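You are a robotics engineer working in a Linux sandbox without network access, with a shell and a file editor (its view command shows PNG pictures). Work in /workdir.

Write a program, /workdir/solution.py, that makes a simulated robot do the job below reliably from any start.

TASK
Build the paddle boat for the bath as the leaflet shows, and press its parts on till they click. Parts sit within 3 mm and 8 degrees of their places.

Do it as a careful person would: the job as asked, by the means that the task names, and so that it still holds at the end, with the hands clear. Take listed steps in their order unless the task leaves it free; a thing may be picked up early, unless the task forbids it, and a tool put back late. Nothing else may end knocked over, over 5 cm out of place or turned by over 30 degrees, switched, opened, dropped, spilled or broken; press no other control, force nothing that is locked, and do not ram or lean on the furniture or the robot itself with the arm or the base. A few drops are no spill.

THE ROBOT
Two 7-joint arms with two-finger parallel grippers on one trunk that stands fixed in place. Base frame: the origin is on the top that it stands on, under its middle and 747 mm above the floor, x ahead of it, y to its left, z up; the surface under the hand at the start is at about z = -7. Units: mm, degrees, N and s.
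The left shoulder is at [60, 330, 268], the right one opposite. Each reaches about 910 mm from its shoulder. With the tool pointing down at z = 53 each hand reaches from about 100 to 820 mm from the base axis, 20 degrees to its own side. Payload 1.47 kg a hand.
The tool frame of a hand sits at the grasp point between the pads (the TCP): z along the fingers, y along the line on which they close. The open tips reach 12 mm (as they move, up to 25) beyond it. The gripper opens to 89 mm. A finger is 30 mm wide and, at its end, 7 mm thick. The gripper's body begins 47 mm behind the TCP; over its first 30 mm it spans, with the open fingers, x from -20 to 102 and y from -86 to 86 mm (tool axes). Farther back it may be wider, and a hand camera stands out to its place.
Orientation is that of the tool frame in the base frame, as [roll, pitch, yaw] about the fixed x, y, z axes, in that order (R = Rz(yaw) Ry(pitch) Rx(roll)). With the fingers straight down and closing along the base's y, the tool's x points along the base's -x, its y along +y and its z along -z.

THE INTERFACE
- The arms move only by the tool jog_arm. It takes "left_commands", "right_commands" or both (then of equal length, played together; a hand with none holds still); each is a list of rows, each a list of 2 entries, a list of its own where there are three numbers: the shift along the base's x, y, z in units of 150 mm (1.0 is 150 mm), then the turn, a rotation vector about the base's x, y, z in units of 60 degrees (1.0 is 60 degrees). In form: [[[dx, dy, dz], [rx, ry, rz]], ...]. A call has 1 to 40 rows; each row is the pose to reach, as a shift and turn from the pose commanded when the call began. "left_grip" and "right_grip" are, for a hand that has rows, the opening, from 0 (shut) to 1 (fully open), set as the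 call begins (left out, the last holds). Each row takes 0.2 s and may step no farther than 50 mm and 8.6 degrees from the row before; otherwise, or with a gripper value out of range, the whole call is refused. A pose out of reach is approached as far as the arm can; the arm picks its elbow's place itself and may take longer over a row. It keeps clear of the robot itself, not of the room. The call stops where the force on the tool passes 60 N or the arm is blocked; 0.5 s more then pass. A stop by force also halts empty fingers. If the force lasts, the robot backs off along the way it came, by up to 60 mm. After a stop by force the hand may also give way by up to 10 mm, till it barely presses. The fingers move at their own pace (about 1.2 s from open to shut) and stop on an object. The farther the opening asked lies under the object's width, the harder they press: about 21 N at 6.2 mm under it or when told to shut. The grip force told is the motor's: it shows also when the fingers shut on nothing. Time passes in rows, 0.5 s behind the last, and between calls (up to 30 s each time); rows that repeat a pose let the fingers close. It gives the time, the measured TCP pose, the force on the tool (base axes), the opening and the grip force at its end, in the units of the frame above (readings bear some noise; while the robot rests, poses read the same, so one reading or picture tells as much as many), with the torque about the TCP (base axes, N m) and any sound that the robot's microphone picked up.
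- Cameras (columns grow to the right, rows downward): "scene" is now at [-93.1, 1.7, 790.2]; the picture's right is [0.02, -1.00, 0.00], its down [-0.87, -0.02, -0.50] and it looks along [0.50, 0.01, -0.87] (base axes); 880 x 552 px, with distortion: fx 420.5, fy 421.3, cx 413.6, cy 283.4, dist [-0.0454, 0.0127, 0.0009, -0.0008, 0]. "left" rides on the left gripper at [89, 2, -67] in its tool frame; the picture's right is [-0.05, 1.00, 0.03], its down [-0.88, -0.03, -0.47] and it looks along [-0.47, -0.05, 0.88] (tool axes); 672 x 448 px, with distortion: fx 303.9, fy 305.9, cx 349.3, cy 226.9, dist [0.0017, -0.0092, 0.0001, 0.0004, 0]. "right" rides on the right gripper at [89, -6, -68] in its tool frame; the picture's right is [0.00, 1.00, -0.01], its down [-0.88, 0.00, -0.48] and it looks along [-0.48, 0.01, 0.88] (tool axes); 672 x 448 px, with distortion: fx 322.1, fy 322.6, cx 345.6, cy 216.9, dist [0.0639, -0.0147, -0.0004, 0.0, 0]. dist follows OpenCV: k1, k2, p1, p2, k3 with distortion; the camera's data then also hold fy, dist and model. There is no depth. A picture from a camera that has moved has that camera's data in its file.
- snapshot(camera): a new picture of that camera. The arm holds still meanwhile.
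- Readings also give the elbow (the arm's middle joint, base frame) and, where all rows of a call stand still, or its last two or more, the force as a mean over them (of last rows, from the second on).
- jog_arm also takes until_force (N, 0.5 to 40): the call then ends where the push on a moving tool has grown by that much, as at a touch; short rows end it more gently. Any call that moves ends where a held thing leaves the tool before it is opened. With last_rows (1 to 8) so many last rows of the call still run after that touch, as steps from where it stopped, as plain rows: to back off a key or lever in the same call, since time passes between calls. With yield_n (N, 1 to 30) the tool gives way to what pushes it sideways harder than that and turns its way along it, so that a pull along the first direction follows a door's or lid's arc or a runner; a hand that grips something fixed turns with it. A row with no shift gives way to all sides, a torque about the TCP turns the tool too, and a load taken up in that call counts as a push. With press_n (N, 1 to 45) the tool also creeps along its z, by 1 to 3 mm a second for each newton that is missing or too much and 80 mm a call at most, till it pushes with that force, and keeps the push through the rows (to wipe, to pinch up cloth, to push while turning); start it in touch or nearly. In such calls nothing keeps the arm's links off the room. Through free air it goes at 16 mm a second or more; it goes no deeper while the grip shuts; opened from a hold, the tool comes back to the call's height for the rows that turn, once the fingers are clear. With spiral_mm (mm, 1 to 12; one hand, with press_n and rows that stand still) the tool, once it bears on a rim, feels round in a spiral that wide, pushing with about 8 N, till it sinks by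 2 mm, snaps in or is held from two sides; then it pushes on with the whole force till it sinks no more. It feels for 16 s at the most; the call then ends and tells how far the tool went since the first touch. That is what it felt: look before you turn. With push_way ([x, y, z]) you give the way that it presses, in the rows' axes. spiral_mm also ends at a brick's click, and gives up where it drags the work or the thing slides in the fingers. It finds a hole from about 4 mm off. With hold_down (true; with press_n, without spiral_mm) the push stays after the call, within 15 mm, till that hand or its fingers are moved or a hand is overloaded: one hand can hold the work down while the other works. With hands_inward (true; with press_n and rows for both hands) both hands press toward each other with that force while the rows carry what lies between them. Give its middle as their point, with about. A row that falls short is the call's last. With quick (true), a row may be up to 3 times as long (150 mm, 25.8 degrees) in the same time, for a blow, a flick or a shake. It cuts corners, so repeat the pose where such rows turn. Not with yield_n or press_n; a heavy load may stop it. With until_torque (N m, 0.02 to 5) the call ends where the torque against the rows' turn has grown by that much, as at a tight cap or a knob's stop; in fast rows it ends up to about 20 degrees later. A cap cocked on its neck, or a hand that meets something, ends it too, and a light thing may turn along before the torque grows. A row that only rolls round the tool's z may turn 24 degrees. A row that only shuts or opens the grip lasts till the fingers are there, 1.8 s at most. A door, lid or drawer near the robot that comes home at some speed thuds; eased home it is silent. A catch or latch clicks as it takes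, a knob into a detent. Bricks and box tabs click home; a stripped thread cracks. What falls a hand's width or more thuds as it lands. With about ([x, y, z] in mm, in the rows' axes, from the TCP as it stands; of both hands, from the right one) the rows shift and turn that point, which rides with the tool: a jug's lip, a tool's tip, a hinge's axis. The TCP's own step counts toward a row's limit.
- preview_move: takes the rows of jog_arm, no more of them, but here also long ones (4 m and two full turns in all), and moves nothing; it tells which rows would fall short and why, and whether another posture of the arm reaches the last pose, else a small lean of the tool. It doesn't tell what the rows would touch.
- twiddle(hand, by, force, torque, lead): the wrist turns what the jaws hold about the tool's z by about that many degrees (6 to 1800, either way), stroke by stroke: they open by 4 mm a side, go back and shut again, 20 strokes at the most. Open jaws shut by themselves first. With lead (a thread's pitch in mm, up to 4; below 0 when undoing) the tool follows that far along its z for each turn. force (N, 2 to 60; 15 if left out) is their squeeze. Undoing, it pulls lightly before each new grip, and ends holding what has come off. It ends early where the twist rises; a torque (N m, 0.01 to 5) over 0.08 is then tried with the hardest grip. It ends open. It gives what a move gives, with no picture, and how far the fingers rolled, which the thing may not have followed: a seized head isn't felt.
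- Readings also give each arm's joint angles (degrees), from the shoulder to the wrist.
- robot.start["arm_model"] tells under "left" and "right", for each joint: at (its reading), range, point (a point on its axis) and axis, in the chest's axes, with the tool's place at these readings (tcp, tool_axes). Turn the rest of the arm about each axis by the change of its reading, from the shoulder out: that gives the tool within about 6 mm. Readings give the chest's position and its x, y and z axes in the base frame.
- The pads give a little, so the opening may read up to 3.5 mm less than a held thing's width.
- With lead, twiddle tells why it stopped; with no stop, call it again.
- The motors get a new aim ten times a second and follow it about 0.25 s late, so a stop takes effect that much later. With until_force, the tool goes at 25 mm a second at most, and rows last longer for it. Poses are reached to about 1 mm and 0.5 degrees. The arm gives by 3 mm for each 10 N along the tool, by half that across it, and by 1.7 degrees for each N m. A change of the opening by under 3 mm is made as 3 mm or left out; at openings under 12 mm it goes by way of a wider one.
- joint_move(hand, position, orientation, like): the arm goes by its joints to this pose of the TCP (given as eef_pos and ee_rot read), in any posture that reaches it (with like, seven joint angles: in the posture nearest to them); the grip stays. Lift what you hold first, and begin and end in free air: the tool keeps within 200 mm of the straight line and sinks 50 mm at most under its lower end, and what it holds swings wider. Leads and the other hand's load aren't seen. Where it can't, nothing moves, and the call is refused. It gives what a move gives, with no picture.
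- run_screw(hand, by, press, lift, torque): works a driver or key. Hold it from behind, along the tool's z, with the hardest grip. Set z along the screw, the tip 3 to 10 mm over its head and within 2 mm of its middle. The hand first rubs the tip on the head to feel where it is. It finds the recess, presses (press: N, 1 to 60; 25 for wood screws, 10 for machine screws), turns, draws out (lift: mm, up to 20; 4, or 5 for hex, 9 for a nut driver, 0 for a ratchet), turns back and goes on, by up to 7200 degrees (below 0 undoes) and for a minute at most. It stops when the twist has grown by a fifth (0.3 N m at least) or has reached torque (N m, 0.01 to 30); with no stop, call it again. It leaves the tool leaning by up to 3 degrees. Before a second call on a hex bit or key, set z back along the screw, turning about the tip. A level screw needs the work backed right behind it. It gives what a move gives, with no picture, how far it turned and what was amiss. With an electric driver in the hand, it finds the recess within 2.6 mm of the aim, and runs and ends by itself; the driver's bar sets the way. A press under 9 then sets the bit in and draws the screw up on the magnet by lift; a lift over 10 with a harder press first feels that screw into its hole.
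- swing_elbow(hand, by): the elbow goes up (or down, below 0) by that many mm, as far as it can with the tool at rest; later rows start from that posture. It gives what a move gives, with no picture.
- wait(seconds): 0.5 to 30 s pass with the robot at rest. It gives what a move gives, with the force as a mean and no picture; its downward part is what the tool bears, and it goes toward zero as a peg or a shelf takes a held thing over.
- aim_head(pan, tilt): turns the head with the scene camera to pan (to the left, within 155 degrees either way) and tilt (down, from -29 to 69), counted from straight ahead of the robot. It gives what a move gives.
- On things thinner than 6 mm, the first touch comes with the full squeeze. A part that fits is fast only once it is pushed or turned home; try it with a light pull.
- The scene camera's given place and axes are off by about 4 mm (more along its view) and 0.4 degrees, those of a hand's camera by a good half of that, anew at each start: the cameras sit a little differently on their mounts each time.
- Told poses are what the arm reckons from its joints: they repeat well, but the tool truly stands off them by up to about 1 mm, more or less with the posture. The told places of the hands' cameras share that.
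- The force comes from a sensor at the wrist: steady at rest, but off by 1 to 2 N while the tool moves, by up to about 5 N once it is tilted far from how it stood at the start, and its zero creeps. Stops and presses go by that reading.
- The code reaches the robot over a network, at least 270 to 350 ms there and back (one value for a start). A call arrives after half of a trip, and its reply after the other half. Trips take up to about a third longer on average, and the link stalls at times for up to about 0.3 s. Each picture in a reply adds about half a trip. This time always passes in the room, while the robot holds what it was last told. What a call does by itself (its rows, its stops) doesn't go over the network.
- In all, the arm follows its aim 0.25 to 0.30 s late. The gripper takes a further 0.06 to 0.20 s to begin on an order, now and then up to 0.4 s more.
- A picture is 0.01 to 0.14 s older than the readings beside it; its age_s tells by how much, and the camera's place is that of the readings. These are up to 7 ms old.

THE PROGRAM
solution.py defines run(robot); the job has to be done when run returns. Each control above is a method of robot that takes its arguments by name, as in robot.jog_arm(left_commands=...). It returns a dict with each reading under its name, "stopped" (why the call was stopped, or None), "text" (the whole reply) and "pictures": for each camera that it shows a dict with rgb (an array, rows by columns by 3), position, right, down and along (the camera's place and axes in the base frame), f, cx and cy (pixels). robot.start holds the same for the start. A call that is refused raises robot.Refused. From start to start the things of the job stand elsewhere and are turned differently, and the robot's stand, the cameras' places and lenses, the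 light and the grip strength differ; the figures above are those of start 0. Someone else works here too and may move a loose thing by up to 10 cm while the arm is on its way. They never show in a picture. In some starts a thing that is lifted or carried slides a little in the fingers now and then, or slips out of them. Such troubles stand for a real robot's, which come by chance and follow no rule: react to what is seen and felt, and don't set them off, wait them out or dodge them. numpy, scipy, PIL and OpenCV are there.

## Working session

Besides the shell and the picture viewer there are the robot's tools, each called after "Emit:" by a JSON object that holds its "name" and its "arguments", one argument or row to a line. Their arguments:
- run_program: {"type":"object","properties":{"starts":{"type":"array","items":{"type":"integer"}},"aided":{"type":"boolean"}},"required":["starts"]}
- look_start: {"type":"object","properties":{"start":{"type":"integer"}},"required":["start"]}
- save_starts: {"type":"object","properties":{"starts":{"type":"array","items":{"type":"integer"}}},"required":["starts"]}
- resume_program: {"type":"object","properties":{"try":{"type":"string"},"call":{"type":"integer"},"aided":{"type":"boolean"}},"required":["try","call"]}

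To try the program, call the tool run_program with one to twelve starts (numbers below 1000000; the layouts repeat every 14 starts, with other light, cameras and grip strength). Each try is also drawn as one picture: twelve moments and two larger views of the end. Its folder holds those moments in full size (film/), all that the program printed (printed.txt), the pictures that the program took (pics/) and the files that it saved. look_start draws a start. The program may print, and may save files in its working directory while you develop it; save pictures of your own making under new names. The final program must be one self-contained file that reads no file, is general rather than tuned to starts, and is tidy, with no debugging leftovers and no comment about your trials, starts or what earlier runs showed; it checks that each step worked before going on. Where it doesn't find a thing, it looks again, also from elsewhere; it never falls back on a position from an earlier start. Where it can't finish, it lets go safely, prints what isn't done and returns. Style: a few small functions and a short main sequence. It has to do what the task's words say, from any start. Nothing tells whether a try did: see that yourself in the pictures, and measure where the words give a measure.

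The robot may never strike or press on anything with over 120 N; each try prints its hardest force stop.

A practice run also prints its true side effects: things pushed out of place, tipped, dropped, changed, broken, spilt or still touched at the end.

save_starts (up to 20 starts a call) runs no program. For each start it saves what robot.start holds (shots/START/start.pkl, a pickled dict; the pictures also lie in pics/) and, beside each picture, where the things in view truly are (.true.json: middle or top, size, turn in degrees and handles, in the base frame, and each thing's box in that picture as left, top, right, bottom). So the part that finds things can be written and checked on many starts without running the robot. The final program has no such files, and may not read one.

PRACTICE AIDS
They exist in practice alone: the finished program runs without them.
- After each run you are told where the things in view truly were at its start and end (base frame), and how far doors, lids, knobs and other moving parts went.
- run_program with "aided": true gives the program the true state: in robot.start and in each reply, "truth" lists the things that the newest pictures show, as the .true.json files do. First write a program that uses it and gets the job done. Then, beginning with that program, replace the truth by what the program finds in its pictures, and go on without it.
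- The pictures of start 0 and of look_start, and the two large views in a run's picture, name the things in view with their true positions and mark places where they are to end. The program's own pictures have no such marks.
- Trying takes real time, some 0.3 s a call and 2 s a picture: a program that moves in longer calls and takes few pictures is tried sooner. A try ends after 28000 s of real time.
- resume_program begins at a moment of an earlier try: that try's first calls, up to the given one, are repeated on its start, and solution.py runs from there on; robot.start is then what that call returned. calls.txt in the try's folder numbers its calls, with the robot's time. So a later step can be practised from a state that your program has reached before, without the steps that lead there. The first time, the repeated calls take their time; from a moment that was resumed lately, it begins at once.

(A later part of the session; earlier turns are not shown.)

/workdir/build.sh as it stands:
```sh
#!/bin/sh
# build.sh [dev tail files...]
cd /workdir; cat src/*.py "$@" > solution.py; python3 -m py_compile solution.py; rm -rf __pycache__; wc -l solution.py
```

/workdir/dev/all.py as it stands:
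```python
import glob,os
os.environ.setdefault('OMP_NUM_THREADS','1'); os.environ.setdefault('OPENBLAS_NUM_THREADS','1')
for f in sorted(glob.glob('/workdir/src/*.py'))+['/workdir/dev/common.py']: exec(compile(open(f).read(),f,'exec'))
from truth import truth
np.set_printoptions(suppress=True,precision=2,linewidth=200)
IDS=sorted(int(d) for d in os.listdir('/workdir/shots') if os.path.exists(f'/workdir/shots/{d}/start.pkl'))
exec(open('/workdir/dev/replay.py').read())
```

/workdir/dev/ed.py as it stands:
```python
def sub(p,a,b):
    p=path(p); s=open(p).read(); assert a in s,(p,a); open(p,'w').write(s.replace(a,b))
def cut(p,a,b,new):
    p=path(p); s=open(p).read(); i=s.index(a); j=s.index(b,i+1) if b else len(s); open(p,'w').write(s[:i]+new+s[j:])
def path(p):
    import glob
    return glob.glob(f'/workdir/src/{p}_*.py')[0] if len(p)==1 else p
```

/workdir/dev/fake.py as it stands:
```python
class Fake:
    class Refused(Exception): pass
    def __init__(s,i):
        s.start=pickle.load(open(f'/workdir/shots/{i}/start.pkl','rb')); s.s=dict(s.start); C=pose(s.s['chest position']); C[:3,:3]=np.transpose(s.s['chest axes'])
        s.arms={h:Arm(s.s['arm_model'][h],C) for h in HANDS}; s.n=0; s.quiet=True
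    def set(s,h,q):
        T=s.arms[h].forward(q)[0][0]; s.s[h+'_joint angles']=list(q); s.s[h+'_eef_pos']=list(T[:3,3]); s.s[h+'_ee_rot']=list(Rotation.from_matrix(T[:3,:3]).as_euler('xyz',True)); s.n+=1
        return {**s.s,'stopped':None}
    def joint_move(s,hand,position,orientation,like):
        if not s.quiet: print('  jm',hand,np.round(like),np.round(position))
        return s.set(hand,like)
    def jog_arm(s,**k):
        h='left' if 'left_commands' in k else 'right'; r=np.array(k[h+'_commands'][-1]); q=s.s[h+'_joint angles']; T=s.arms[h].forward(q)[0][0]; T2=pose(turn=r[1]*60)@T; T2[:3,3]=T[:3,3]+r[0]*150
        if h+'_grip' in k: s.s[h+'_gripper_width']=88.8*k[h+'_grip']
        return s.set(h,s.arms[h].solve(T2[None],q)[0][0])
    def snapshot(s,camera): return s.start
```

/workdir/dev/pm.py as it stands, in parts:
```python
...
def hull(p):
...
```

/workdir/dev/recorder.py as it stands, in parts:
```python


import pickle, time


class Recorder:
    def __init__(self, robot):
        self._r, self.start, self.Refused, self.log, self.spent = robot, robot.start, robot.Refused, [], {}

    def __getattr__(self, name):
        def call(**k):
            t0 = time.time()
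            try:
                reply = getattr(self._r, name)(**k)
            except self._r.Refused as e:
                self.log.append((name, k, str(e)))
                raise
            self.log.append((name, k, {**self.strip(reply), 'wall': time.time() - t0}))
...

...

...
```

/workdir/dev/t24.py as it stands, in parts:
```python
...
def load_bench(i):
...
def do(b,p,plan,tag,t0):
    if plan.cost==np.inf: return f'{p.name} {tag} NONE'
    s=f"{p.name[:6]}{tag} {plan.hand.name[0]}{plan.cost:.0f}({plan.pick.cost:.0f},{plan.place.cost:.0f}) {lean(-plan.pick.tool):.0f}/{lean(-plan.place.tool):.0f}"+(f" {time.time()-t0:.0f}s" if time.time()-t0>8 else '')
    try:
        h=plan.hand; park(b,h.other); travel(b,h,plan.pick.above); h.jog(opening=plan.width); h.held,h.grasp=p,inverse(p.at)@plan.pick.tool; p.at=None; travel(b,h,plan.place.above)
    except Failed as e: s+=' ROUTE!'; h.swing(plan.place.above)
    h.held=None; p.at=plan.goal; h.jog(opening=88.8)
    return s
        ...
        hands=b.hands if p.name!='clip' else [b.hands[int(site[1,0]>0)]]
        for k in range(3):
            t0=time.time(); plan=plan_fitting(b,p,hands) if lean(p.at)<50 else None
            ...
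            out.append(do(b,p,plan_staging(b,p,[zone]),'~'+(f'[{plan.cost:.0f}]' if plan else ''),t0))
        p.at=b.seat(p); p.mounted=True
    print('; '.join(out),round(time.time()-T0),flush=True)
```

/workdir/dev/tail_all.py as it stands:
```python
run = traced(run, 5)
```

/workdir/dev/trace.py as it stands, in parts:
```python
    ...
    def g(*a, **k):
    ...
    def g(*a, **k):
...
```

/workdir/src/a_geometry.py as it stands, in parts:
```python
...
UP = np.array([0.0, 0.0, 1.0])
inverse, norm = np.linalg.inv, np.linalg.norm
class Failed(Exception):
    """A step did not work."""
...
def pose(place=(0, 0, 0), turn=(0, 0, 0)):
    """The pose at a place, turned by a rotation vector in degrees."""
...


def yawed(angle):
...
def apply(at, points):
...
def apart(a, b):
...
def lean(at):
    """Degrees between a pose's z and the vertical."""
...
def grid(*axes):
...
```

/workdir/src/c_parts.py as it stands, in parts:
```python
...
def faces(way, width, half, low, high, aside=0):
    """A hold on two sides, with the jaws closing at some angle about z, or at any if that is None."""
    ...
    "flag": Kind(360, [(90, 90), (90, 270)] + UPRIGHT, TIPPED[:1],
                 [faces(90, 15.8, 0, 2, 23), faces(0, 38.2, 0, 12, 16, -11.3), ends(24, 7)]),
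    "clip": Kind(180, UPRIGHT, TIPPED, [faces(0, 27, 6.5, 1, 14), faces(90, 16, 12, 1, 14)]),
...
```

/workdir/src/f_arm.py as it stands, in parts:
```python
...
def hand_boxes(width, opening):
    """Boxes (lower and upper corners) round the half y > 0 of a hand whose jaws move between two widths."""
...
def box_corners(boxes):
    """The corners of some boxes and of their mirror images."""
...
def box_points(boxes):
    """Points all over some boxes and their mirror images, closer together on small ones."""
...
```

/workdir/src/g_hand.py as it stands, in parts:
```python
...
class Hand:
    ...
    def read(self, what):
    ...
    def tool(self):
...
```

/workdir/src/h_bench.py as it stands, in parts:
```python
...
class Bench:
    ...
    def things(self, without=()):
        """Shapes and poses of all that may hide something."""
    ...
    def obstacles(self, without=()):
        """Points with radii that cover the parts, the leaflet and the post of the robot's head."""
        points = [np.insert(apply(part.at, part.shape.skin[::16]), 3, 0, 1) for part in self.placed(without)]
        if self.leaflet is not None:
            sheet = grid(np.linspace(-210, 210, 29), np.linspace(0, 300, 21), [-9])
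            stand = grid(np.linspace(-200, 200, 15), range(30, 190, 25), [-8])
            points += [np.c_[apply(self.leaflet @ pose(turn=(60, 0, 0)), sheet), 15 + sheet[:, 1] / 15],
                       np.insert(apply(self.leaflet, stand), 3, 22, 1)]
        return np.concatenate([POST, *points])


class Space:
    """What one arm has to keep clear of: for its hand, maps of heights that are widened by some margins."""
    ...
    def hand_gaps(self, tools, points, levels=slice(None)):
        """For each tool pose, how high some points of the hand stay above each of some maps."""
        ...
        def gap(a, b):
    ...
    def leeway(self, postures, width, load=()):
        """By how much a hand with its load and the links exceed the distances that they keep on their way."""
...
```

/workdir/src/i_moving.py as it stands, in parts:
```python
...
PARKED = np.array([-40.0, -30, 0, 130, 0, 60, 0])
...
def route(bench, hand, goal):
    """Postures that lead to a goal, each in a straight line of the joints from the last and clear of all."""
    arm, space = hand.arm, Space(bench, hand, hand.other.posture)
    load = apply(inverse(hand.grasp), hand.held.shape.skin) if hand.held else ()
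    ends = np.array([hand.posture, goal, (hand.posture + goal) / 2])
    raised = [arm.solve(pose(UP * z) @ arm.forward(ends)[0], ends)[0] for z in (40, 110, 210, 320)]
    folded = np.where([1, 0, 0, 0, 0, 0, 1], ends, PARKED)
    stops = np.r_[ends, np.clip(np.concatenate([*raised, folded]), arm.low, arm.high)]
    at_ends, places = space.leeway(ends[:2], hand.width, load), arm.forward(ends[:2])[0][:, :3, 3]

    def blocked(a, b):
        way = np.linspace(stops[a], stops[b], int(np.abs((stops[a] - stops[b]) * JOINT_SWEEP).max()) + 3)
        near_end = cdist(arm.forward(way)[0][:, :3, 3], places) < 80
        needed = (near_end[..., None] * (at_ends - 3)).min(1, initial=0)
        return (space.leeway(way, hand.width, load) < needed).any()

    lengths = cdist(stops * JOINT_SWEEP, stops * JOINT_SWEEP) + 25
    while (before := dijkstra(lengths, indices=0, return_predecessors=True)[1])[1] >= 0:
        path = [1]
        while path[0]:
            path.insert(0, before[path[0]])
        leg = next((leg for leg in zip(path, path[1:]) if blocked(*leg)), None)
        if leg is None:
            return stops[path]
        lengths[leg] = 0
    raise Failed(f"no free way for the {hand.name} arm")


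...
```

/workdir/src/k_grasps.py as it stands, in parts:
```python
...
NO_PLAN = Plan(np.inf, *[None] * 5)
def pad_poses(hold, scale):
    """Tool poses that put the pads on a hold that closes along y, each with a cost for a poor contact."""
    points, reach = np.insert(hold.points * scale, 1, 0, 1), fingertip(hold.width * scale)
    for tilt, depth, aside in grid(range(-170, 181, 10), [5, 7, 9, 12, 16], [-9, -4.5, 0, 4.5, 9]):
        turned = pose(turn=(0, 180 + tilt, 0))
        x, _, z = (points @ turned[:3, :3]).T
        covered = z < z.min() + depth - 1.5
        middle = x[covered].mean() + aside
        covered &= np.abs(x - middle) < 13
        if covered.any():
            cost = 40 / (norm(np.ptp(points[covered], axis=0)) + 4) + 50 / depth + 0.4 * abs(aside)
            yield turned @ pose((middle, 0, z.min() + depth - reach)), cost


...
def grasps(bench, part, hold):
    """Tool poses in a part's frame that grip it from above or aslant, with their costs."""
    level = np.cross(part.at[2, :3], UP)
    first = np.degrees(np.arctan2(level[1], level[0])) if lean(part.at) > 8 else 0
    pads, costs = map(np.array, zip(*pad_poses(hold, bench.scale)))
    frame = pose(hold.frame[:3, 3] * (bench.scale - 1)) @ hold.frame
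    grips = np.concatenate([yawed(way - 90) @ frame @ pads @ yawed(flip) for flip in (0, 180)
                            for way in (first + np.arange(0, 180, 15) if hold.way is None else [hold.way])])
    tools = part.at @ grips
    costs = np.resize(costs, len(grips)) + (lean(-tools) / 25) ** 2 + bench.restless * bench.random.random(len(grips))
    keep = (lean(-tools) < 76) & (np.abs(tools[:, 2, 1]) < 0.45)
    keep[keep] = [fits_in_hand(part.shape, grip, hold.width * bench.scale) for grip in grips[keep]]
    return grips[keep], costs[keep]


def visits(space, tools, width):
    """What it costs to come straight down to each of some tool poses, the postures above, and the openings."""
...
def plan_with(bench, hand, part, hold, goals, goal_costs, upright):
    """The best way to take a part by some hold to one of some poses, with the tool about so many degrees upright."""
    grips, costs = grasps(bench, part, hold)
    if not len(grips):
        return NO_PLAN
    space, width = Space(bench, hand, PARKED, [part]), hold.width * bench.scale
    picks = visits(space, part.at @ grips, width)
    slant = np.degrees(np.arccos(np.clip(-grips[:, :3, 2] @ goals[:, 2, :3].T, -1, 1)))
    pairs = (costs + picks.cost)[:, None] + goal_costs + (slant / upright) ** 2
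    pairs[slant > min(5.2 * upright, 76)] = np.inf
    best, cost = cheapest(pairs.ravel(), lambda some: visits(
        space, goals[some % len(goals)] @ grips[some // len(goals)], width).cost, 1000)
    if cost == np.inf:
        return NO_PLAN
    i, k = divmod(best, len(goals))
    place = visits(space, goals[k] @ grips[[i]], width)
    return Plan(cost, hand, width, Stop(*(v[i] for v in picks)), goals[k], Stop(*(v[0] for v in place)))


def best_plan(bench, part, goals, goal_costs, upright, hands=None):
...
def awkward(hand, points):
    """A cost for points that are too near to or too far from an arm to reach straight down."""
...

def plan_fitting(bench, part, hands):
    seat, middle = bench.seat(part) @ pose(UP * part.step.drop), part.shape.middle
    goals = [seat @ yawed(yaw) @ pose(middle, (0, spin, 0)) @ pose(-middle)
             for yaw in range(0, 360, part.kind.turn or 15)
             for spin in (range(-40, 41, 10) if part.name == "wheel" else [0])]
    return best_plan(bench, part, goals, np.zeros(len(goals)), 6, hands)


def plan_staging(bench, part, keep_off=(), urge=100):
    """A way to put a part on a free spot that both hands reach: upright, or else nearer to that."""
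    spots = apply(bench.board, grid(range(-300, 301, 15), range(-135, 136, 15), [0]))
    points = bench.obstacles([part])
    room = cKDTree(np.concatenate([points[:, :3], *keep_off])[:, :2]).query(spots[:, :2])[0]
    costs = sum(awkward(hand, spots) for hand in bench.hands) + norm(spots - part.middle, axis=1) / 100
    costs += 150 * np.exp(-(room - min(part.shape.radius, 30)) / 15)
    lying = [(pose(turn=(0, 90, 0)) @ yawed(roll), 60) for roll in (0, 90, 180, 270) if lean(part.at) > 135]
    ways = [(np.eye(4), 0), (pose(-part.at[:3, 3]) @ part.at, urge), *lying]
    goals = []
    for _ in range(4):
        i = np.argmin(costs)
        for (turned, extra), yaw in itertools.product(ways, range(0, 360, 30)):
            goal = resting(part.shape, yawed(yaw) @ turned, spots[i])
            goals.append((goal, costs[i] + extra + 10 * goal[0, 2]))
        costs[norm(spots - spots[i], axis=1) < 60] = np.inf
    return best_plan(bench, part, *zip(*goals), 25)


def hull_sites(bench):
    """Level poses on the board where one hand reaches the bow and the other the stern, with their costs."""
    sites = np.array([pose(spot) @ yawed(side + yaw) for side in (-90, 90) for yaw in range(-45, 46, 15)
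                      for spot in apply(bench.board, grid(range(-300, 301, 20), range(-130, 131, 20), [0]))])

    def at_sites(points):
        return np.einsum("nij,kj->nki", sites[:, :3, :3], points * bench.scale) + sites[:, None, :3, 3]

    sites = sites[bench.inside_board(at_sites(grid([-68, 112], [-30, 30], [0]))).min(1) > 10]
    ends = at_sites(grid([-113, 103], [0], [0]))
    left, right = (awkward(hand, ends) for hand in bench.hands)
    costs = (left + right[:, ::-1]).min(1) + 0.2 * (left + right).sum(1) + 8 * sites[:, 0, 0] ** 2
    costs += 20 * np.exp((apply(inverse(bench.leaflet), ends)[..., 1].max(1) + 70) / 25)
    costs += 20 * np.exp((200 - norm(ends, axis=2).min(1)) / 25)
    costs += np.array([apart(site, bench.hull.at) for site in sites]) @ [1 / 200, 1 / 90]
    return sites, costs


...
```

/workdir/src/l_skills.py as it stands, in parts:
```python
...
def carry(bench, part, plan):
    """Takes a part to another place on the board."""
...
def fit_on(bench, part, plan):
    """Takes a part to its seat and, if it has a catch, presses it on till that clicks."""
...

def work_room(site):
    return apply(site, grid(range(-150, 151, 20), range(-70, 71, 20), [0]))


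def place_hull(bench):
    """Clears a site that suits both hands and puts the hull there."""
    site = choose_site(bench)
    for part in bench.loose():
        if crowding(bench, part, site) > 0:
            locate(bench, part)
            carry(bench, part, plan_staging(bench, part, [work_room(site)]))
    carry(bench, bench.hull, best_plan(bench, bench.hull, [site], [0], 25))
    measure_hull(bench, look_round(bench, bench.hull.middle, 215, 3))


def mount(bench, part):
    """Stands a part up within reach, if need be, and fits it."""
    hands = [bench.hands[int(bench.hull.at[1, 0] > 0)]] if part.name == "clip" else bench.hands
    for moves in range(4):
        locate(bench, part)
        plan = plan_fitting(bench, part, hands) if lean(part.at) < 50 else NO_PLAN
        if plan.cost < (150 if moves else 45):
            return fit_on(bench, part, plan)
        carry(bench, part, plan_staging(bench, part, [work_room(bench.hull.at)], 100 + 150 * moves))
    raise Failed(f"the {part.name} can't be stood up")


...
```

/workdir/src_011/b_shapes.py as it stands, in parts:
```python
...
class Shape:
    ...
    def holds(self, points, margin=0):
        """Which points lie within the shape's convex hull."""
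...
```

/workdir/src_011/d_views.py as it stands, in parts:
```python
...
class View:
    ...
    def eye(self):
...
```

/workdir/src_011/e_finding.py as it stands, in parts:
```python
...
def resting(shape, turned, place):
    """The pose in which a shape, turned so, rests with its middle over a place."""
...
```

Emit:
{"name": "resume_program", "arguments": {
  "try": "011_start1",
  "call": 63,
  "aided": true
}}

```text
start 1: the program ran to its end; ended at 133 s after 10 calls; force stops 0; side effects: boat flag is still touched; picture: runs/013_start1/film.png
truly, at the start (base frame, mm): boat hull middle [283.0, 321.0, 31.0], turned -153.0 degrees; ballast block middle [239.0, 519.0, 16.0], turned -85.0 degrees; paddle wheel middle [506.0, 96.0, 35.0], turned 64.0 degrees; life ring middle [476.0, 353.0, 12.0], turned 19.0 degrees; boat cabin middle [499.0, 465.0, 27.0], turned -165.0 degrees; axle clip middle [396.0, 168.0, 14.0], turned -100.0 degrees; axle clip middle [353.0, 55.0, 14.0], turned -97.0 degrees; deck vent middle [357.0, 141.0, 17.0], turned 47.0 degrees; deck vent middle [202.0, 100.0, 14.0], turned -162.0 degrees; wheelhouse middle [597.0, 613.0, 20.0], turned 166.0 degrees; smokestack middle [373.0, 608.0, 19.0], turned -139.0 degrees; wheelhouse roof middle [259.0, 593.0, 7.0], turned -14.0 degrees; smokestack crown middle [341.0, 462.0, 14.0], turned -66.0 degrees; duck captain middle [430.0, 27.0, 19.0], turned -94.0 degrees; boat mast middle [528.0, 182.0, 15.0], turned -149.0 degrees; boat flag middle [440.0, -55.0, 14.0], turned 104.0 degrees
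truly, at the end (base frame, mm): boat hull middle [283.0, 321.0, 31.0], turned -153.0 degrees; ballast block middle [239.0, 519.0, 16.0], turned -85.0 degrees; paddle wheel middle [506.0, 96.0, 35.0], turned 64.0 degrees; life ring middle [476.0, 353.0, 12.0], turned 19.0 degrees; boat cabin middle [499.0, 465.0, 27.0], turned -165.0 degrees; axle clip middle [396.0, 168.0, 14.0], turned -100.0 degrees; axle clip middle [353.0, 55.0, 14.0], turned -97.0 degrees; deck vent middle [357.0, 141.0, 17.0], turned 47.0 degrees; deck vent middle [202.0, 100.0, 14.0], turned -162.0 degrees; wheelhouse middle [597.0, 613.0, 20.0], turned 166.0 degrees; smokestack middle [373.0, 608.0, 19.0], turned -139.0 degrees; smokestack crown middle [341.0, 462.0, 14.0], turned -66.0 degrees; duck captain middle [430.0, 27.0, 19.0], turned -94.0 degrees; boat mast middle [528.0, 182.0, 15.0], turned -149.0 degrees; boat flag middle [440.0, -55.0, 45.0], turned 104.0 degrees; teal pajama top middle [279.0, -271.0, 21.0], its own corners (two of the hem, then the upper outer ends) [[291.0, -325.0, 2.0], [274.0, -266.0, 1.0], [346.0, -252.0, 0.0], [157.0, -289.0, 1.0]], the middle of its top edge [255.0, -219.0, 1.0], 22% lying open
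40.3 40.4221451685955
40.3
wall 25 cpu 2
```

```bash
cd /workdir && python3 -c "
import cv2,numpy as np,glob
a=[cv2.imread(f) for f in sorted(glob.glob('runs/013_start1/pics/*.png'))[-3:]]
cv2.imwrite('v/a.png',np.hstack([cv2.resize(x[220:440,230:470],None,fx=2,fy=2,interpolation=cv2.INTER_CUBIC) for x in a]))"
```

```text
(no output)
```

View /workdir/v/a.png

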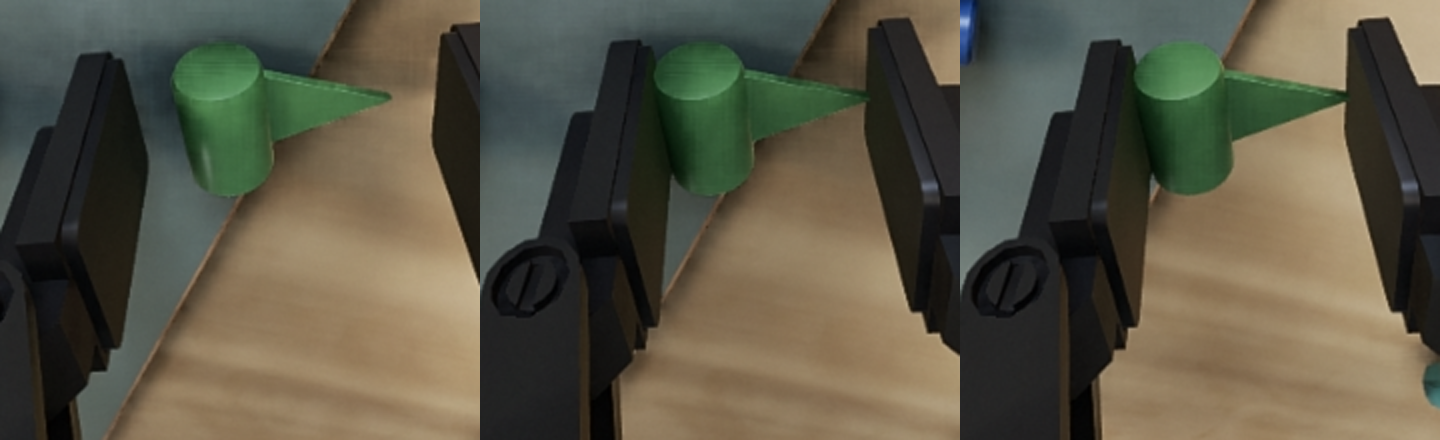

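```bash
cd /workdir && cat > /tmp/e.py <<'E'
exec(open('dev/ed.py').read())
sub('k','[-9, -4.5, 0, 4.5, 9]','[-11, -8.5, -4.5, 0, 4.5, 8.5, 11]')
sub('c','faces(0, 38.2, 0, 12, 16, -11.3)','faces(0, 38.2, 0, 13.9, 13.9, -11.3)')
E
python3 /tmp/e.py; (python3 dev/t24.py 3 4 > /tmp/a.txt 2>&1 & python3 dev/t24.py 5 6 > /tmp/b.txt 2>&1; wait); cat /tmp/a.txt /tmp/b.txt; ./build.sh dev/recorder.py dev/trace.py dev/tail_all.py; (nohup sh -c 'sleep 200; top -b -n 2 -d 5 | tail -25' > /tmp/top.txt 2>&1 &)
```

```text
== 3 site [238. 171.] 105 13s; clip~ r23(1,0) 2/0; vent~ l68(12,5) 45/40; hull l13(3,1) 30/30; ballas l45(14,3) 20/20; cabin l12(1,4) 10/10; wheel r8(0,1) 0/0; clip r22(0,4) 0/0; clip~[65] r17(1,0) 2/0; clip r21(0,8) 0/0; vent~ r111(1,1) 3/3; vent~ r34(4,2) 43/40; vent r13(0,3) 0/0; vent r15(0,4) 0/0; stack~ l36(5,0) 60/30; stack r6(0,0) 0/0; wheelh l13(0,5) 8/10; ring l36(10,10) 1/0; crown l19(1,7) 0/0; roof l23(2,6) 9/10; duck~ r109(2,0) 1/1; duck~ r105(1,1) 1/1; duck~ r105(1,1) 1/1; mast~ l32(4,2) 33/70; mast r18(0,8) 10/10 8s; flag~ r103(1,0) 2/2; flag~ l102(0,0) 2/2; flag~ l102(0,0) 2/2 80
== 4 site [456.  61.] 90 3s; vent~ r35(5,2) 43/40; hull r5(0,0) 0/0; ballas r12(0,3) 1/0; cabin r5(0,0) 0/0; wheel r8(0,0) 10/0; clip~[inf] l42(19,1) 11/10; clip r20(0,5) 0/0; clip~[inf] l15(1,0) 3/0; clip r19(0,5) 0/0; vent l13(0,3) 0/0; vent~ r31(4,0) 53/30; vent r14(0,6) 0/0; stack~ r26(5,0) 50/40; stack r6(0,0) 0/0; wheelh r28(10,0) 20/20; ring~[61] r63(25,16) 19/20; ring r25(5,3) 0/0; crown r13(1,3) 0/0; roof r13(0,1) 1/0; duck~ l120(12,2) 22/22; duck~ r55(14,16) 28/70; duck r11(0,3) 0/0; mast~ r51(12,9) 25/70; mast r5(0,0) 0/0; flag~ r142(19,10) 1/1; flag~ r99(1,1) 1/1; flag~ r99(1,1) 1/1 70
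== 5 site [310. 117.] 90 10s; wheel~ r11(0,0) 0/0; clip~ r28(1,0) 1/0; mast~ r111(18,6) 25/70; hull l12(4,3) 20/20; ballas l14(0,4) 1/0; cabin l6(0,1) 1/0; wheel r8(0,0) 0/0; clip r20(1,5) 2/0; clip r21(1,5) 0/0; vent~ l33(6,1) 43/40; vent r13(0,3) 0/0; vent~ l97(62,4) 36/50 ROUTE!; vent r14(0,4) 0/0; stack~ l33(3,0) 50/40; stack r6(0,0) 0/0; wheelh l7(0,2) 1/0; ring l43(15,5) 9/10; crown l15(3,3) 0/0; roof l15(1,2) 4/0; duck~ r101(1,1) 1/1; duck~ r100(1,1) 1/1; duck~ r100(1,1) 1/1; mast r9(0,0) 10/10; flag~ l132(13,2) 31/31; flag~ r102(0,0) 5/5; flag~ r102(0,0) 5/5 69
== 6 site [312. -81.] 90 5s; ballas~ l20(0,0) 0/0; crown~ r22(0,0) 0/0; hull l5(0,0) 0/0; ballas l12(0,4) 0/0; cabin l5(0,1) 0/0; wheel r11(0,3) 0/0; clip~[117] r32(2,2) 40/40; clip r25(1,7) 10/10; clip r26(1,4) 9/10; vent~ r32(3,3) 34/50; vent l13(0,3) 0/0; vent~ r34(6,0) 58/30; vent l16(0,4) 0/0; stack~ l116(6,3) 20/20; stack~ l45(24,2) 50/40; stack l6(0,0) 0/0; wheelh l15(6,0) 10/10; ring l26(7,4) 1/0; crown r15(2,4) 0/0; roof r17(3,2) 8/0; duck~ r48(5,13) 69/30; duck r11(0,3) 0/0; mast~ r48(17,2) 25/70; mast r6(0,0) 0/0; flag~ r103(0,0) 3/3; flag~ l100(0,0) 3/3; flag~ l100(0,0) 3/3 71
1755 solution.py
```

```bash
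cd /workdir && pkill -f 'sleep 200'; sed -i 's/plan_staging(b,p,\[zone\]),.~.+(f/plan_staging(b,p,[zone],100+150*k),"~"+(f/' dev/t24.py && cat > dev/t28.py <<'E'
__name__='x'; exec(open('/workdir/dev/t24.py').read())
for i,name in ((3,'flag'),(3,'duck'),(5,'duck')):
    b=load_bench(i); p=next(p for p in b.parts if p.name==name); print(name,b.scale,'x axis z',p.at[2,:3])
    p.at=plan_staging(b,p,[],0).goal; h=b.hands[0]
    for hold in p.kind.holds:
        sp=Space(b,h,PARKED,[p]); g,c=grasps(b,p,hold); w=hold.width*b.scale
        if not len(g): continue
        pk=visits(sp,p.at@g,w); sl=np.degrees(np.arccos(-g[:,2,2])); gap=sp.hand_gaps(p.at@g,box_points(hand_boxes(w,w+7)))[:,0]
        for s in range(20,80,10):
            m=np.abs(sl-s)<5
            if m.any(): k=np.flatnonzero(m)[(c+np.minimum(pk.cost,1000-gap*100))[m].argmin()]; print(' ',hold.width,s,m.sum(),c[k].round(1),pk.cost[k].round(1),gap[k].round(1),gap[m].max().round(1))
    pl=plan_staging(b,p,[],1000); print(pl.cost)
E
python3 dev/t28.py
```

```text
flag 0.9675288758631584 x axis z [-0.02  1.    0.03]
  38.2 20 70 31.8 inf 1.7 1.7
  38.2 30 70 29.8 inf 1.2 1.2
  38.2 40 70 28.1 37.7 1.0 1.0
  38.2 50 70 26.7 33.0 1.0 1.0
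  38.2 60 70 25.7 28.8 1.2 1.2
  38.2 70 70 24.9 21.7 1.5 1.5
1007.4461604929371
duck 0.9675288758631584 x axis z [ 0.99 -0.02 -0.15]
  24.8 30 210 28.4 inf 6.2 6.2
  24.8 40 210 24.7 inf 6.7 6.7
  24.8 50 210 15.5 6.7 5.0 6.5
  24.8 60 210 13.6 4.7 4.5 7.0
  24.8 70 210 12.6 4.3 4.6 7.4
114.84252718054827
duck 1.0225819900145638 x axis z [ 0.99 -0.01 -0.15]
  24.8 30 210 19.4 54.4 1.0 1.3
  24.8 40 210 15.6 16.4 5.6 7.1
  24.8 50 210 15.4 6.6 6.0 7.3
  24.8 60 210 13.6 4.6 5.5 7.8
  24.8 70 210 12.5 4.3 5.5 8.2
71.1886311475526
```

```bash
cd /workdir && cat > dev/t28.py <<'E'
__name__='x'; exec(open('/workdir/dev/t24.py').read())
for i,name in ((3,'flag'),):
    b=load_bench(i); p=next(p for p in b.parts if p.name==name); 
    p.at=plan_staging(b,p,[],0).goal; print(p.at)
    hold=p.kind.holds[1]
    for h in b.hands:
        sp=Space(b,h,PARKED,[p]); w=hold.width*b.scale; at0=p.at.copy()
        for yaw in range(0,360,45):
          p.at=pose(at0[:3,3])@yawed(yaw)@pose(-at0[:3,3])@at0; g,c=grasps(b,p,hold)
          T=p.at@g; pk=visits(sp,T,w); sl=np.degrees(np.arccos(-g[:,2,2])); gap=sp.hand_gaps(T,box_points(hand_boxes(w,w+7)))[:,0]; out=[]
          for up in (1,-1):
           for s in range(20,80,10):
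            m=(np.abs(sl-s)<5)&(T[:,2,0]*up>0); out.append(f'{pk.cost[m].min():.0f}({gap[m].max():.0f})')
          print(h.name,yaw,*out)
        p.at=at0
E
python3 dev/t28.py
```

```text
[[  0.25   0.03  -0.97 318.58]
 [ -0.97  -0.01  -0.25  61.72]
 [ -0.02   1.     0.03   9.06]
 [  0.     0.     0.     1.  ]]
left 0 inf(2) inf(1) 38(1) 33(1) 29(1) 22(2) inf(-56) inf(-37) inf(-17) 33(1) 29(1) 22(2)
left 45 48(2) 30(1) 33(1) 32(1) 28(1) 21(2) inf(-49) inf(-30) inf(-10) 31(1) 27(1) 21(2)
left 90 31(2) 39(1) 43(1) 42(1) 35(1) 25(2) inf(-49) inf(-30) inf(-10) 31(1) 27(1) 20(2)
left 135 inf(2) inf(1) inf(1) inf(1) inf(1) inf(2) inf(-50) inf(-30) inf(-10) 31(1) 27(1) 20(2)
left 180 inf(-29) inf(-21) inf(-11) 64(-0) 30(1) 21(2) inf(-56) inf(-37) inf(-17) 62(-0) 29(1) 20(2)
left 225 inf(-29) inf(-19) inf(-3) 33(1) 28(1) 21(2) inf(-108) inf(-75) inf(-46) inf(-30) inf(-12) 59(0)
left 270 inf(-30) inf(-25) inf(-17) inf(-8) inf(-7) 43(2) inf(-67) inf(-46) inf(-30) inf(-10) inf(-7) 43(2)
left 315 inf(2) inf(1) 54(1) 40(1) 34(1) 29(2) inf(-59) inf(-40) inf(-23) inf(-4) 33(1) 29(2)
right 0 inf(2) inf(1) 38(1) 33(1) 29(1) 21(2) inf(-56) inf(-37) inf(-17) 33(1) 29(1) 21(2)
right 45 inf(2) 31(1) 31(1) 31(1) 27(1) 24(2) inf(-49) inf(-30) inf(-10) inf(1) inf(1) inf(2)
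right 90 31(2) 31(1) 33(1) 33(1) 29(1) 21(2) inf(-49) inf(-30) inf(-10) 33(1) 29(1) 21(2)
right 135 26(2) 27(1) 32(1) 32(1) 28(1) 21(2) inf(-50) inf(-30) inf(-10) 32(1) 28(1) 21(2)
right 180 inf(-29) inf(-21) inf(-11) 64(-0) 30(1) 21(2) inf(-56) inf(-37) inf(-17) 62(-0) 29(1) 20(2)
right 225 inf(-29) inf(-19) inf(-3) inf(1) inf(1) inf(2) inf(-108) inf(-75) inf(-46) inf(-30) inf(-12) 57(0)
right 270 inf(-30) inf(-25) inf(-17) inf(-8) inf(-7) 39(2) inf(-67) inf(-46) inf(-30) inf(-10) inf(-7) 39(2)
right 315 inf(2) inf(1) 34(1) 32(1) 28(1) 23(2) inf(-59) inf(-40) inf(-23) inf(-4) 28(1) 23(2)
```

```bash
cd /workdir && cat > dev/t28.py <<'E'
__name__='x'; exec(open('/workdir/dev/t24.py').read())
b=load_bench(3); p=b.parts[-1]
p.at=plan_staging(b,p,[],0).goal
_pw=plan_with
def plan_with(bench,hand,part,hold,goals,gc,up):
    r=_pw(bench,hand,part,hold,goals,gc,up); print(hand.name,hold.width,r.cost)
    if hold.width>30:
        sp=Space(b,hand,PARKED,[p]); w=hold.width*b.scale; g,c=grasps(b,p,hold); pk=visits(sp,p.at@g,w); sl=np.degrees(np.arccos(-g[:,2,2]))
        for i in np.flatnonzero((pk.cost<50)&(sl<76)):
            T=goals[:12]@g[i]; print(sl[i].round(),(p.at@g[i])[2,0].round(2),T[0,2,0].round(2),T[0,:3,3].round(),sp.hand_gaps(T,box_points(hand_boxes(w,w+7)))[:,0].round(),visits(sp,T,w).cost.round())
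    return r
plan_staging(b,p,[],1000)
E
python3 dev/t28.py
```

```text
left 15.8 inf
left 38.2 1040.3785824358947
70.0 0.31 -0.94 [305.  90.  13.] [ -85.  -82.  -82.  -72.  -72.  -65.  -65.  -65.  -95.  -95. -117. -120.] [inf inf inf inf inf inf inf inf inf inf inf inf]
70.0 0.31 -0.94 [305.  91.  11.] [ -88.  -84.  -84.  -74.  -74.  -67.  -67.  -67.  -97.  -91. -121. -122.] [inf inf inf inf inf inf inf inf inf inf inf inf]
60.0 0.47 -0.87 [305.  91.  15.] [ -71.  -68.  -68.  -54.  -47.  -47.  -47.  -49.  -63.  -55. -103.  -97.] [inf inf inf inf inf inf inf inf inf inf inf inf]
50.0 0.62 -0.77 [305.  91.  19.] [-54. -47. -46. -32. -25. -25. -25. -33. -32. -32. -68. -67.] [inf inf inf inf inf inf inf inf inf inf inf inf]
40.0 0.75 -0.64 [305.  90.  23.] [-28. -16. -15.  -9.  -7.  -7.  -7.  -7.  -9. -12. -44. -45.] [inf inf inf inf inf inf inf inf inf inf inf inf]
70.0 -0.31 0.94 [305.  90.  13.] [-46. -13. -13. -13. -14. -11. -11. -11. -24. -42. -46. -48.] [inf inf inf inf inf inf inf inf inf inf inf inf]
70.0 -0.31 0.94 [305.  91.  11.] [-48. -16. -15. -15. -16. -13. -13. -13. -26. -46. -49. -55.] [inf inf inf inf inf inf inf inf inf inf inf inf]
60.0 -0.47 0.87 [305.  91.  15.] [-37. -12. -12. -12. -12. -12. -12. -12. -12. -34. -33. -36.] [inf inf inf inf inf inf inf inf inf inf inf inf]
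50.0 -0.62 0.77 [305.  91.  19.] [-29. -10. -10. -10. -10. -10. -10. -10. -10. -24. -17. -20.] [inf inf inf inf inf inf inf inf inf inf inf inf]
left 24 1007.7607926743055
right 15.8 inf
right 38.2 1039.7443740325582
70.0 0.31 -0.94 [305.  90.  13.] [ -85.  -82.  -82.  -72.  -72.  -65.  -65.  -65.  -95.  -95. -117. -120.] [inf inf inf inf inf inf inf inf inf inf inf inf]
70.0 0.31 -0.94 [305.  91.  11.] [ -88.  -84.  -84.  -74.  -74.  -67.  -67.  -67.  -97.  -91. -121. -122.] [inf inf inf inf inf inf inf inf inf inf inf inf]
60.0 0.47 -0.87 [305.  91.  15.] [ -71.  -68.  -68.  -54.  -47.  -47.  -47.  -49.  -63.  -55. -103.  -97.] [inf inf inf inf inf inf inf inf inf inf inf inf]
50.0 0.62 -0.77 [305.  91.  19.] [-54. -47. -46. -32. -25. -25. -25. -33. -32. -32. -68. -67.] [inf inf inf inf inf inf inf inf inf inf inf inf]
40.0 0.75 -0.64 [305.  90.  23.] [-28. -16. -15.  -9.  -7.  -7.  -7.  -7.  -9. -12. -44. -45.] [inf inf inf inf inf inf inf inf inf inf inf inf]
70.0 -0.31 0.94 [305.  90.  13.] [-46. -13. -13. -13. -14. -11. -11. -11. -24. -42. -46. -48.] [inf inf inf inf inf inf inf inf inf inf inf inf]
70.0 -0.31 0.94 [305.  91.  11.] [-48. -16. -15. -15. -16. -13. -13. -13. -26. -46. -49. -55.] [inf inf inf inf inf inf inf inf inf inf inf inf]
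60.0 -0.47 0.87 [305.  91.  15.] [-37. -12. -12. -12. -12. -12. -12. -12. -12. -34. -33. -36.] [inf inf inf inf inf inf inf inf inf inf inf inf]
50.0 -0.62 0.77 [305.  91.  19.] [-29. -10. -10. -10. -10. -10. -10. -10. -10. -24. -17. -20.] [inf inf inf inf inf inf inf inf inf inf inf inf]
right 24 1007.4461604929371
```

```bash
cd /workdir && cat > /tmp/e.py <<'E'
exec(open('dev/ed.py').read())
sub('k','def plan_fitting(bench, part, hands):','def plan_fitting(bench, part, hands, upright):')
sub('k','np.zeros(len(goals)), 6, hands)','np.zeros(len(goals)), upright, hands)')
cut('k','    spots = apply(bench.board, grid(range(-300, 301, 15)','    lying = ','''    things = cKDTree(np.concatenate([bench.obstacles([part])[:, :3], *keep_off])[:, :2])

    def badness(points):
        room = things.query(points[..., :2])[0] - min(part.shape.radius, 30)
        return sum(awkward(hand, points) for hand in bench.hands) + 150 * np.exp(-room / 15)

    spots = apply(bench.board, grid(range(-300, 301, 15), range(-135, 136, 15), [0]))
    costs = badness(spots) + norm(spots - part.middle, axis=1) / 100
''')
sub('k','costs[i] + extra + 10 * goal[0, 2]','costs[i] + extra + badness(apply(goal, UP * 80)) / 2')
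cut('l','        plan = plan_fitting(bench, part, hands) if','    raise Failed(f"the {part.name} can','''        plan = plan_fitting(bench, part, hands, 25 if part.name == "flag" or moves > 1 else 6)
        if plan.cost > 30:
            staging = plan_staging(bench, part, [work_room(bench.hull.at)], 70 + 150 * moves)
            if plan.cost >= staging.cost + 25 + 50 * moves:
                carry(bench, part, staging)
                continue
        return fit_on(bench, part, plan)
''')
sub('l','''can't be stood up")''','''can't be brought within reach")''')
cut('/workdir/dev/t24.py','        for k in range(3):','        p.at=b.seat','''        for k in range(4):
            t0=time.time(); plan=plan_fitting(b,p,hands,25 if p.name=='flag' or k>1 else 6)
            if plan.cost>30:
                st=plan_staging(b,p,[zone],70+150*k)
                if plan.cost>=st.cost+25+50*k:
                    out.append(do(b,p,st,'~'+(f'[{plan.cost:.0f}]' if plan.cost<1e9 else ''),t0))
                    if st.cost==np.inf: break
                    continue
            out.append(do(b,p,plan,'',t0)); break
''')
sub('/workdir/dev/t24.py',"except Failed as e: s+=' ROUTE!';","except Failed as e: s+=' ROUTE!'+str(bool(h.held)); sp=Space(b,h,h.other.posture); print(h.posture,sp.leeway(np.array([h.posture,plan.pick.above,plan.place.above]),h.width),plan.pick.above,plan.pick.tool[:3,3]);")
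E
python3 /tmp/e.py; (python3 dev/t24.py 3 7 10 > /tmp/a.txt 2>&1 & python3 dev/t24.py 5 11 12 > /tmp/b.txt 2>&1; wait); cat /tmp/a.txt /tmp/b.txt
```

```text
== 3 site [238. 171.] 105 13s; clip~ r29(1,0) 2/0; vent~ l81(12,5) 45/40; hull l13(3,1) 30/30; ballas l45(14,3) 20/20; cabin l12(1,4) 10/10; wheel r8(0,1) 0/0; clip r22(0,4) 0/0; clip~[65] r19(1,0) 2/0; clip r21(0,8) 0/0; vent~ r93(1,1) 3/3; vent l110(58,3) 54/30; vent r15(0,4) 0/0; stack l38(9,0) 70/20; wheelh l13(0,5) 8/10; ring l36(10,10) 1/0; crown l19(1,7) 0/0; roof l23(2,6) 9/10; duck~ r92(2,0) 1/1; duck~ r239(1,1) 1/1; duck~ r389(1,1) 1/1; duck~ r539(1,1) 1/1; mast~[65] l33(4,2) 33/70; mast r18(0,8) 10/10 9s; flag~ r85(1,1) 2/2; flag~ r232(0,1) 2/2; flag~ l118(22,61) 68/20; flag l21(1,10) 20/20 87
== 7 site [311. 144.] 90 5s; wheel~ r9(0,0) 0/0; vent~ l58(12,6) 25/60; hull l13(4,1) 30/30; ballas l14(0,2) 1/0; cabin l8(2,1) 1/0; wheel r8(0,1) 0/0; clip r46(20,7) 14/10; clip r42(13,7) 24/10; vent r13(0,3) 0/0; vent~ r105(12,3) 14/14; vent~ l53(21,4) 34/70; vent r17(0,6) 0/0; stack l50(8,0) 60/30; wheelh l7(0,2) 5/0; ring l31(11,4) 0/0; crown l50(20,3) 20/20; roof l15(1,3) 2/0; duck~ l85(2,0) 1/1; duck~ r48(15,4) 69/30; duck l15(0,8) 0/0; mast~ r108(9,4) 16/16; mast r67(26,0) 74/20; flag~ l84(1,1) 2/2; flag r76(29,14) 71/20 70
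== 10 site [328. 242.] 60 6s; wheel~ r29(4,0) 14/10; duck~ r96(27,13) 69/30; hull l11(1,2) 30/30; ballas l20(4,7) 0/0; cabin l9(0,3) 0/0; wheel r8(0,0) 0/0; clip r20(0,6) 1/0; clip~[41] r13(0,0) 1/0; clip r21(0,6) 0/0; vent l51(11,6) 62/20; vent r51(7,10) 68/20; stack~[96] l29(3,1) 50/40; stack r6(0,0) 0/0; wheelh l8(1,2) 0/0; ring l26(4,7) 1/0; crown l15(1,5) 0/0; roof l16(1,3) 2/0; duck r13(0,4) 0/0; mast~ r42(12,2) 25/70; mast l6(0,1) 0/0; flag l76(25,17) 72/20 58
[ 55.69   1.53  -0.06 125.41  -7.02  72.08 -16.6 ] [[ 82.11  80.34  61.1  123.09 239.44 196.4   92.02]
 [ 63.57  63.57  63.57   7.37 169.85 268.4   26.79]
 [ 72.2   72.2   72.2   76.87 148.4  205.19  42.42]] [110.83 -35.63  -0.13 170.46 -16.99  77.7    5.45] [ 83.22 206.35  33.05]
== 5 site [310. 117.] 90 10s; wheel~ r13(0,0) 0/0; clip~ r36(1,0) 1/0; mast~ r140(18,6) 25/70; hull l12(4,3) 20/20; ballas l14(0,4) 1/0; cabin l6(0,1) 1/0; wheel r8(0,0) 0/0; clip r20(1,5) 2/0; clip r21(1,5) 0/0; vent l54(17,3) 63/20; vent~ l98(62,4) 36/50 ROUTE!False; vent r14(0,4) 0/0; stack l36(5,0) 70/20; wheelh l7(0,2) 1/0; ring l43(15,5) 9/10; crown l15(3,3) 0/0; roof l15(1,2) 4/0; duck~ r81(1,1) 1/1; duck r74(4,17) 69/30; mast r9(0,0) 10/10; flag~ l112(13,2) 31/31; flag r59(15,13) 55/30 63
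== 11 site [303. 156.] 60 3s; wheel~ r98(0,0) 10/10; hull l14(2,2) 40/40; ballas l15(2,5) 0/0; cabin l7(0,2) 0/0; wheel r8(0,0) 10/0; clip~ l90(9,2) 40/40; clip r26(6,5) 0/0; clip r34(12,5) 10/10; vent l61(8,4) 53/30; vent~ l104(1,1) 3/3; vent r49(6,6) 67/20; stack~[111] l51(1,2) 30/60; stack r6(0,0) 0/0; wheelh l7(0,3) 1/0; ring l94(41,7) 29/30; crown l17(2,4) 0/0; roof l17(3,2) 10/0; duck~ l103(41,12) 28/70; duck r14(3,3) 0/0; mast r58(24,1) 74/20; flag~ l86(3,1) 2/2; flag r73(30,10) 70/20 56
== 12 site [561.  52.] 90 2s; hull r5(0,0) 0/0; ballas l12(0,3) 1/0; cabin r5(0,0) 0/0; wheel l10(2,0) 20/0; clip~ l35(12,1) 30/30; clip r20(0,5) 0/0; clip~ l16(3,0) 9/10; clip r20(0,5) 0/0; vent~ l47(13,6) 13/70; vent r13(0,3) 0/0; vent l73(38,4) 52/20; stack~ l40(13,5) 20/70; stack l6(0,0) 0/0; wheelh l6(0,1) 0/0; ring r23(4,3) 1/0; crown r14(2,3) 0/0; roof r17(5,1) 3/0; duck~ l94(6,0) 14/14; duck~ l36(2,9) 28/70; duck r11(0,3) 0/0; mast~ l78(43,3) 35/60; mast r5(0,0) 0/0; flag l99(52,16) 40/50 68
```

```bash
cd /workdir && cat > /tmp/e.py <<'E'
exec(open('dev/ed.py').read())
cut('k','def plan_fitting','def hull_sites','''def fitters(bench, part, site):
    """The hands that may fit a part: for a clip, only the one at the stern, as the other holds the bow."""
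    return [bench.hands[int(site[1, 0] > 0)]] if part.name == "clip" else bench.hands


def plan_fitting(bench, part, upright):
    seat, middle = bench.seat(part) @ pose(UP * part.step.drop), part.shape.middle
    goals = [seat @ yawed(yaw) @ pose(middle, (0, spin, 0)) @ pose(-middle)
             for yaw in range(0, 360, part.kind.turn or 15)
             for spin in (range(-40, 41, 10) if part.name == "wheel" else [0])]
    return best_plan(bench, part, goals, np.zeros(len(goals)), upright, fitters(bench, part, bench.hull.at))


def spread_out(spots, costs, count):
    """The indices of the cheapest few spots that lie well apart."""
    for _ in range(count):
        yield (i := np.argmin(costs))
        costs = np.where(norm(spots - spots[i], axis=1) < 70, np.inf, costs)


def plan_staging(bench, part, site, urge=100):
    """A way to put a part on a free spot beside the hull's site: upright or, at a cost of urge, as it lies."""
    work_room = apply(site, grid(range(-150, 151, 20), range(-70, 71, 20), [0]))
    things = cKDTree(np.r_[bench.obstacles([part])[:, :2], work_room[:, :2]])

    def badness(points):
        reach = [awkward(hand, points) + awkward(hand, apply(site, part.step.place))
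                 for hand in fitters(bench, part, site)]
        return np.min(reach, 0) + 150 * np.exp((min(part.shape.radius, 30) - things.query(points[..., :2])[0]) / 15)

    spots = apply(bench.board, grid(range(-300, 301, 15), range(-135, 136, 15), [0]))
    costs = badness(spots) + norm(spots - part.middle, axis=1) / 100
    chosen = {i for hand in bench.hands for i in spread_out(spots, costs + awkward(hand, spots), 4)}
    ways = [(np.eye(4), 0), (pose(-part.at[:3, 3]) @ part.at, urge)]
    ways += [(pose(turn=(0, 90, 0)) @ yawed(roll), 60) for roll in (0, 90, 180, 270) if lean(part.at) > 135]
    goals = [(resting(part.shape, yawed(yaw) @ turned, spots[i]), costs[i] + extra)
             for i in chosen for turned, extra in ways for yaw in range(0, 360, 30)]
    return best_plan(bench, part, [goal for goal, _ in goals],
                     [cost + badness(apply(goal, UP * 80)) / 2 for goal, cost in goals], 25)


''')
sub('k','''    pairs[slant > min(5.2 * upright, 76)] = np.inf
''','''    corners = np.insert(box_corners(hand_boxes(width, width)).reshape(-1, 3), 3, 1, 1)
    lowest = np.array([(goal[2] @ grips @ corners.T).min(1) for goal in goals]).T
    pairs[(slant > min(5.2 * upright, 76)) | (lowest < bench.board[2, 3])] = np.inf
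''')
sub('k','''    costs = np.resize(costs, len(grips)) + (lean(-tools) / 25) ** 2 + bench.restless * bench.random.random(len(grips))
''','''    costs = np.resize(costs, len(grips)) + (lean(-tools) / 25) ** 2 + (lean(-tools) / 50) ** 8
    costs += bench.restless * bench.random.random(len(grips))
''')
cut('i','    ends = np.array([hand.posture','    raised =','''    swivel = (goal - hand.posture) * np.eye(7)[0]
    ends = np.array([hand.posture, goal, (hand.posture + goal) / 2, hand.posture + swivel, goal - swivel])
''')
sub('h','''            points += [np.c_[''','''            clutter = grid(range(510, 720, 50), range(-440, 70, 50), [20])
            points += [np.c_[''')
sub('h','stand), 3, 22, 1)]','stand), 3, 22, 1),\n                       np.insert(apply(self.leaflet, clutter), 3, 40, 1)]')
sub('h','cover the parts, the leaflet and the post of the robot\'s head','cover the parts, the leaflet, the table past the board and the head\'s post')
cut('l','def work_room','def place_hull','')
sub('l','[work_room(site)]','site')
sub('l','    hands = [bench.hands[int(bench.hull.at[1, 0] > 0)]] if part.name == "clip" else bench.hands\n','')
cut('l','        plan = plan_fitting(bench, part, hands, 25','            if plan.cost >= st','''        aslant = part.name == "flag" or moves > 1
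        plan = plan_fitting(bench, part, 25 if aslant else 6) if aslant or lean(part.at) < 50 else NO_PLAN
        if plan.cost > 30:
            staging = plan_staging(bench, part, bench.hull.at, 70 + 150 * moves)
''')
s=open('dev/t24.py').read()
s=s.replace("plan=plan_fitting(b,p,hands,25 if p.name=='flag' or k>1 else 6)","A=p.name=='flag' or k>1; plan=plan_fitting(b,p,25 if A else 6) if A or lean(p.at)<50 else NO_PLAN").replace('[zone]','site')
open('dev/t24.py','w').write(s)
E
python3 /tmp/e.py; (python3 dev/t24.py 3 7 4 > /tmp/a.txt 2>&1 & python3 dev/t24.py 5 11 0 > /tmp/b.txt 2>&1; wait); cat /tmp/a.txt /tmp/b.txt
```

```text
Traceback (most recent call last):
  File "/workdir/dev/t24.py", line 17, in <module>
    b=load_bench(i); t0=T0=time.time(); site=choose_site(b); out=[f'== {i} site {site[:2,3].round()} {np.degrees(np.arctan2(site[1,0],site[0,0])):.0f} {time.time()-t0:.0f}s']
                                             ~~~~~~~~~~~^^^
  File "/workdir/src/k_grasps.py", line 168, in choose_site
    best, cost = cheapest(costs + 5 * blocking.sum(0),
                 ~~~~~~~~^^^^^^^^^^^^^^^^^^^^^^^^^^^^^
  File "/workdir/src/i_moving.py", line 18, in cheapest
    totals = costs[some] + extra(some)
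                           ~~~~~^^^^^^
  File "/workdir/src/k_grasps.py", line 169, in <lambda>
    lambda some: [sum(map(clearing, np.flatnonzero(blocking[:, i]))) for i in some], 5)
                  ~~~^^^^^^^^^^^^^^^^^^^^^^^^^^^^^^^^^^^^^^^^^^^^^^^
  File "/workdir/src/k_grasps.py", line 167, in <lambda>
    clearing = functools.cache(lambda k: plan_staging(bench, parts[k]).cost / 20)
                                         ~~~~~~~~~~~~^^^^^^^^^^^^^^^^^
TypeError: plan_staging() missing 1 required positional argument: 'site'
Traceback (most recent call last):
  File "/workdir/dev/t24.py", line 17, in <module>
    b=load_bench(i); t0=T0=time.time(); site=choose_site(b); out=[f'== {i} site {site[:2,3].round()} {np.degrees(np.arctan2(site[1,0],site[0,0])):.0f} {time.time()-t0:.0f}s']
                                             ~~~~~~~~~~~^^^
  File "/workdir/src/k_grasps.py", line 168, in choose_site
    best, cost = cheapest(costs + 5 * blocking.sum(0),
                 ~~~~~~~~^^^^^^^^^^^^^^^^^^^^^^^^^^^^^
  File "/workdir/src/i_moving.py", line 18, in cheapest
    totals = costs[some] + extra(some)
                           ~~~~~^^^^^^
  File "/workdir/src/k_grasps.py", line 169, in <lambda>
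    lambda some: [sum(map(clearing, np.flatnonzero(blocking[:, i]))) for i in some], 5)
                  ~~~^^^^^^^^^^^^^^^^^^^^^^^^^^^^^^^^^^^^^^^^^^^^^^^
  File "/workdir/src/k_grasps.py", line 167, in <lambda>
    clearing = functools.cache(lambda k: plan_staging(bench, parts[k]).cost / 20)
                                         ~~~~~~~~~~~~^^^^^^^^^^^^^^^^^
TypeError: plan_staging() missing 1 required positional argument: 'site'
```

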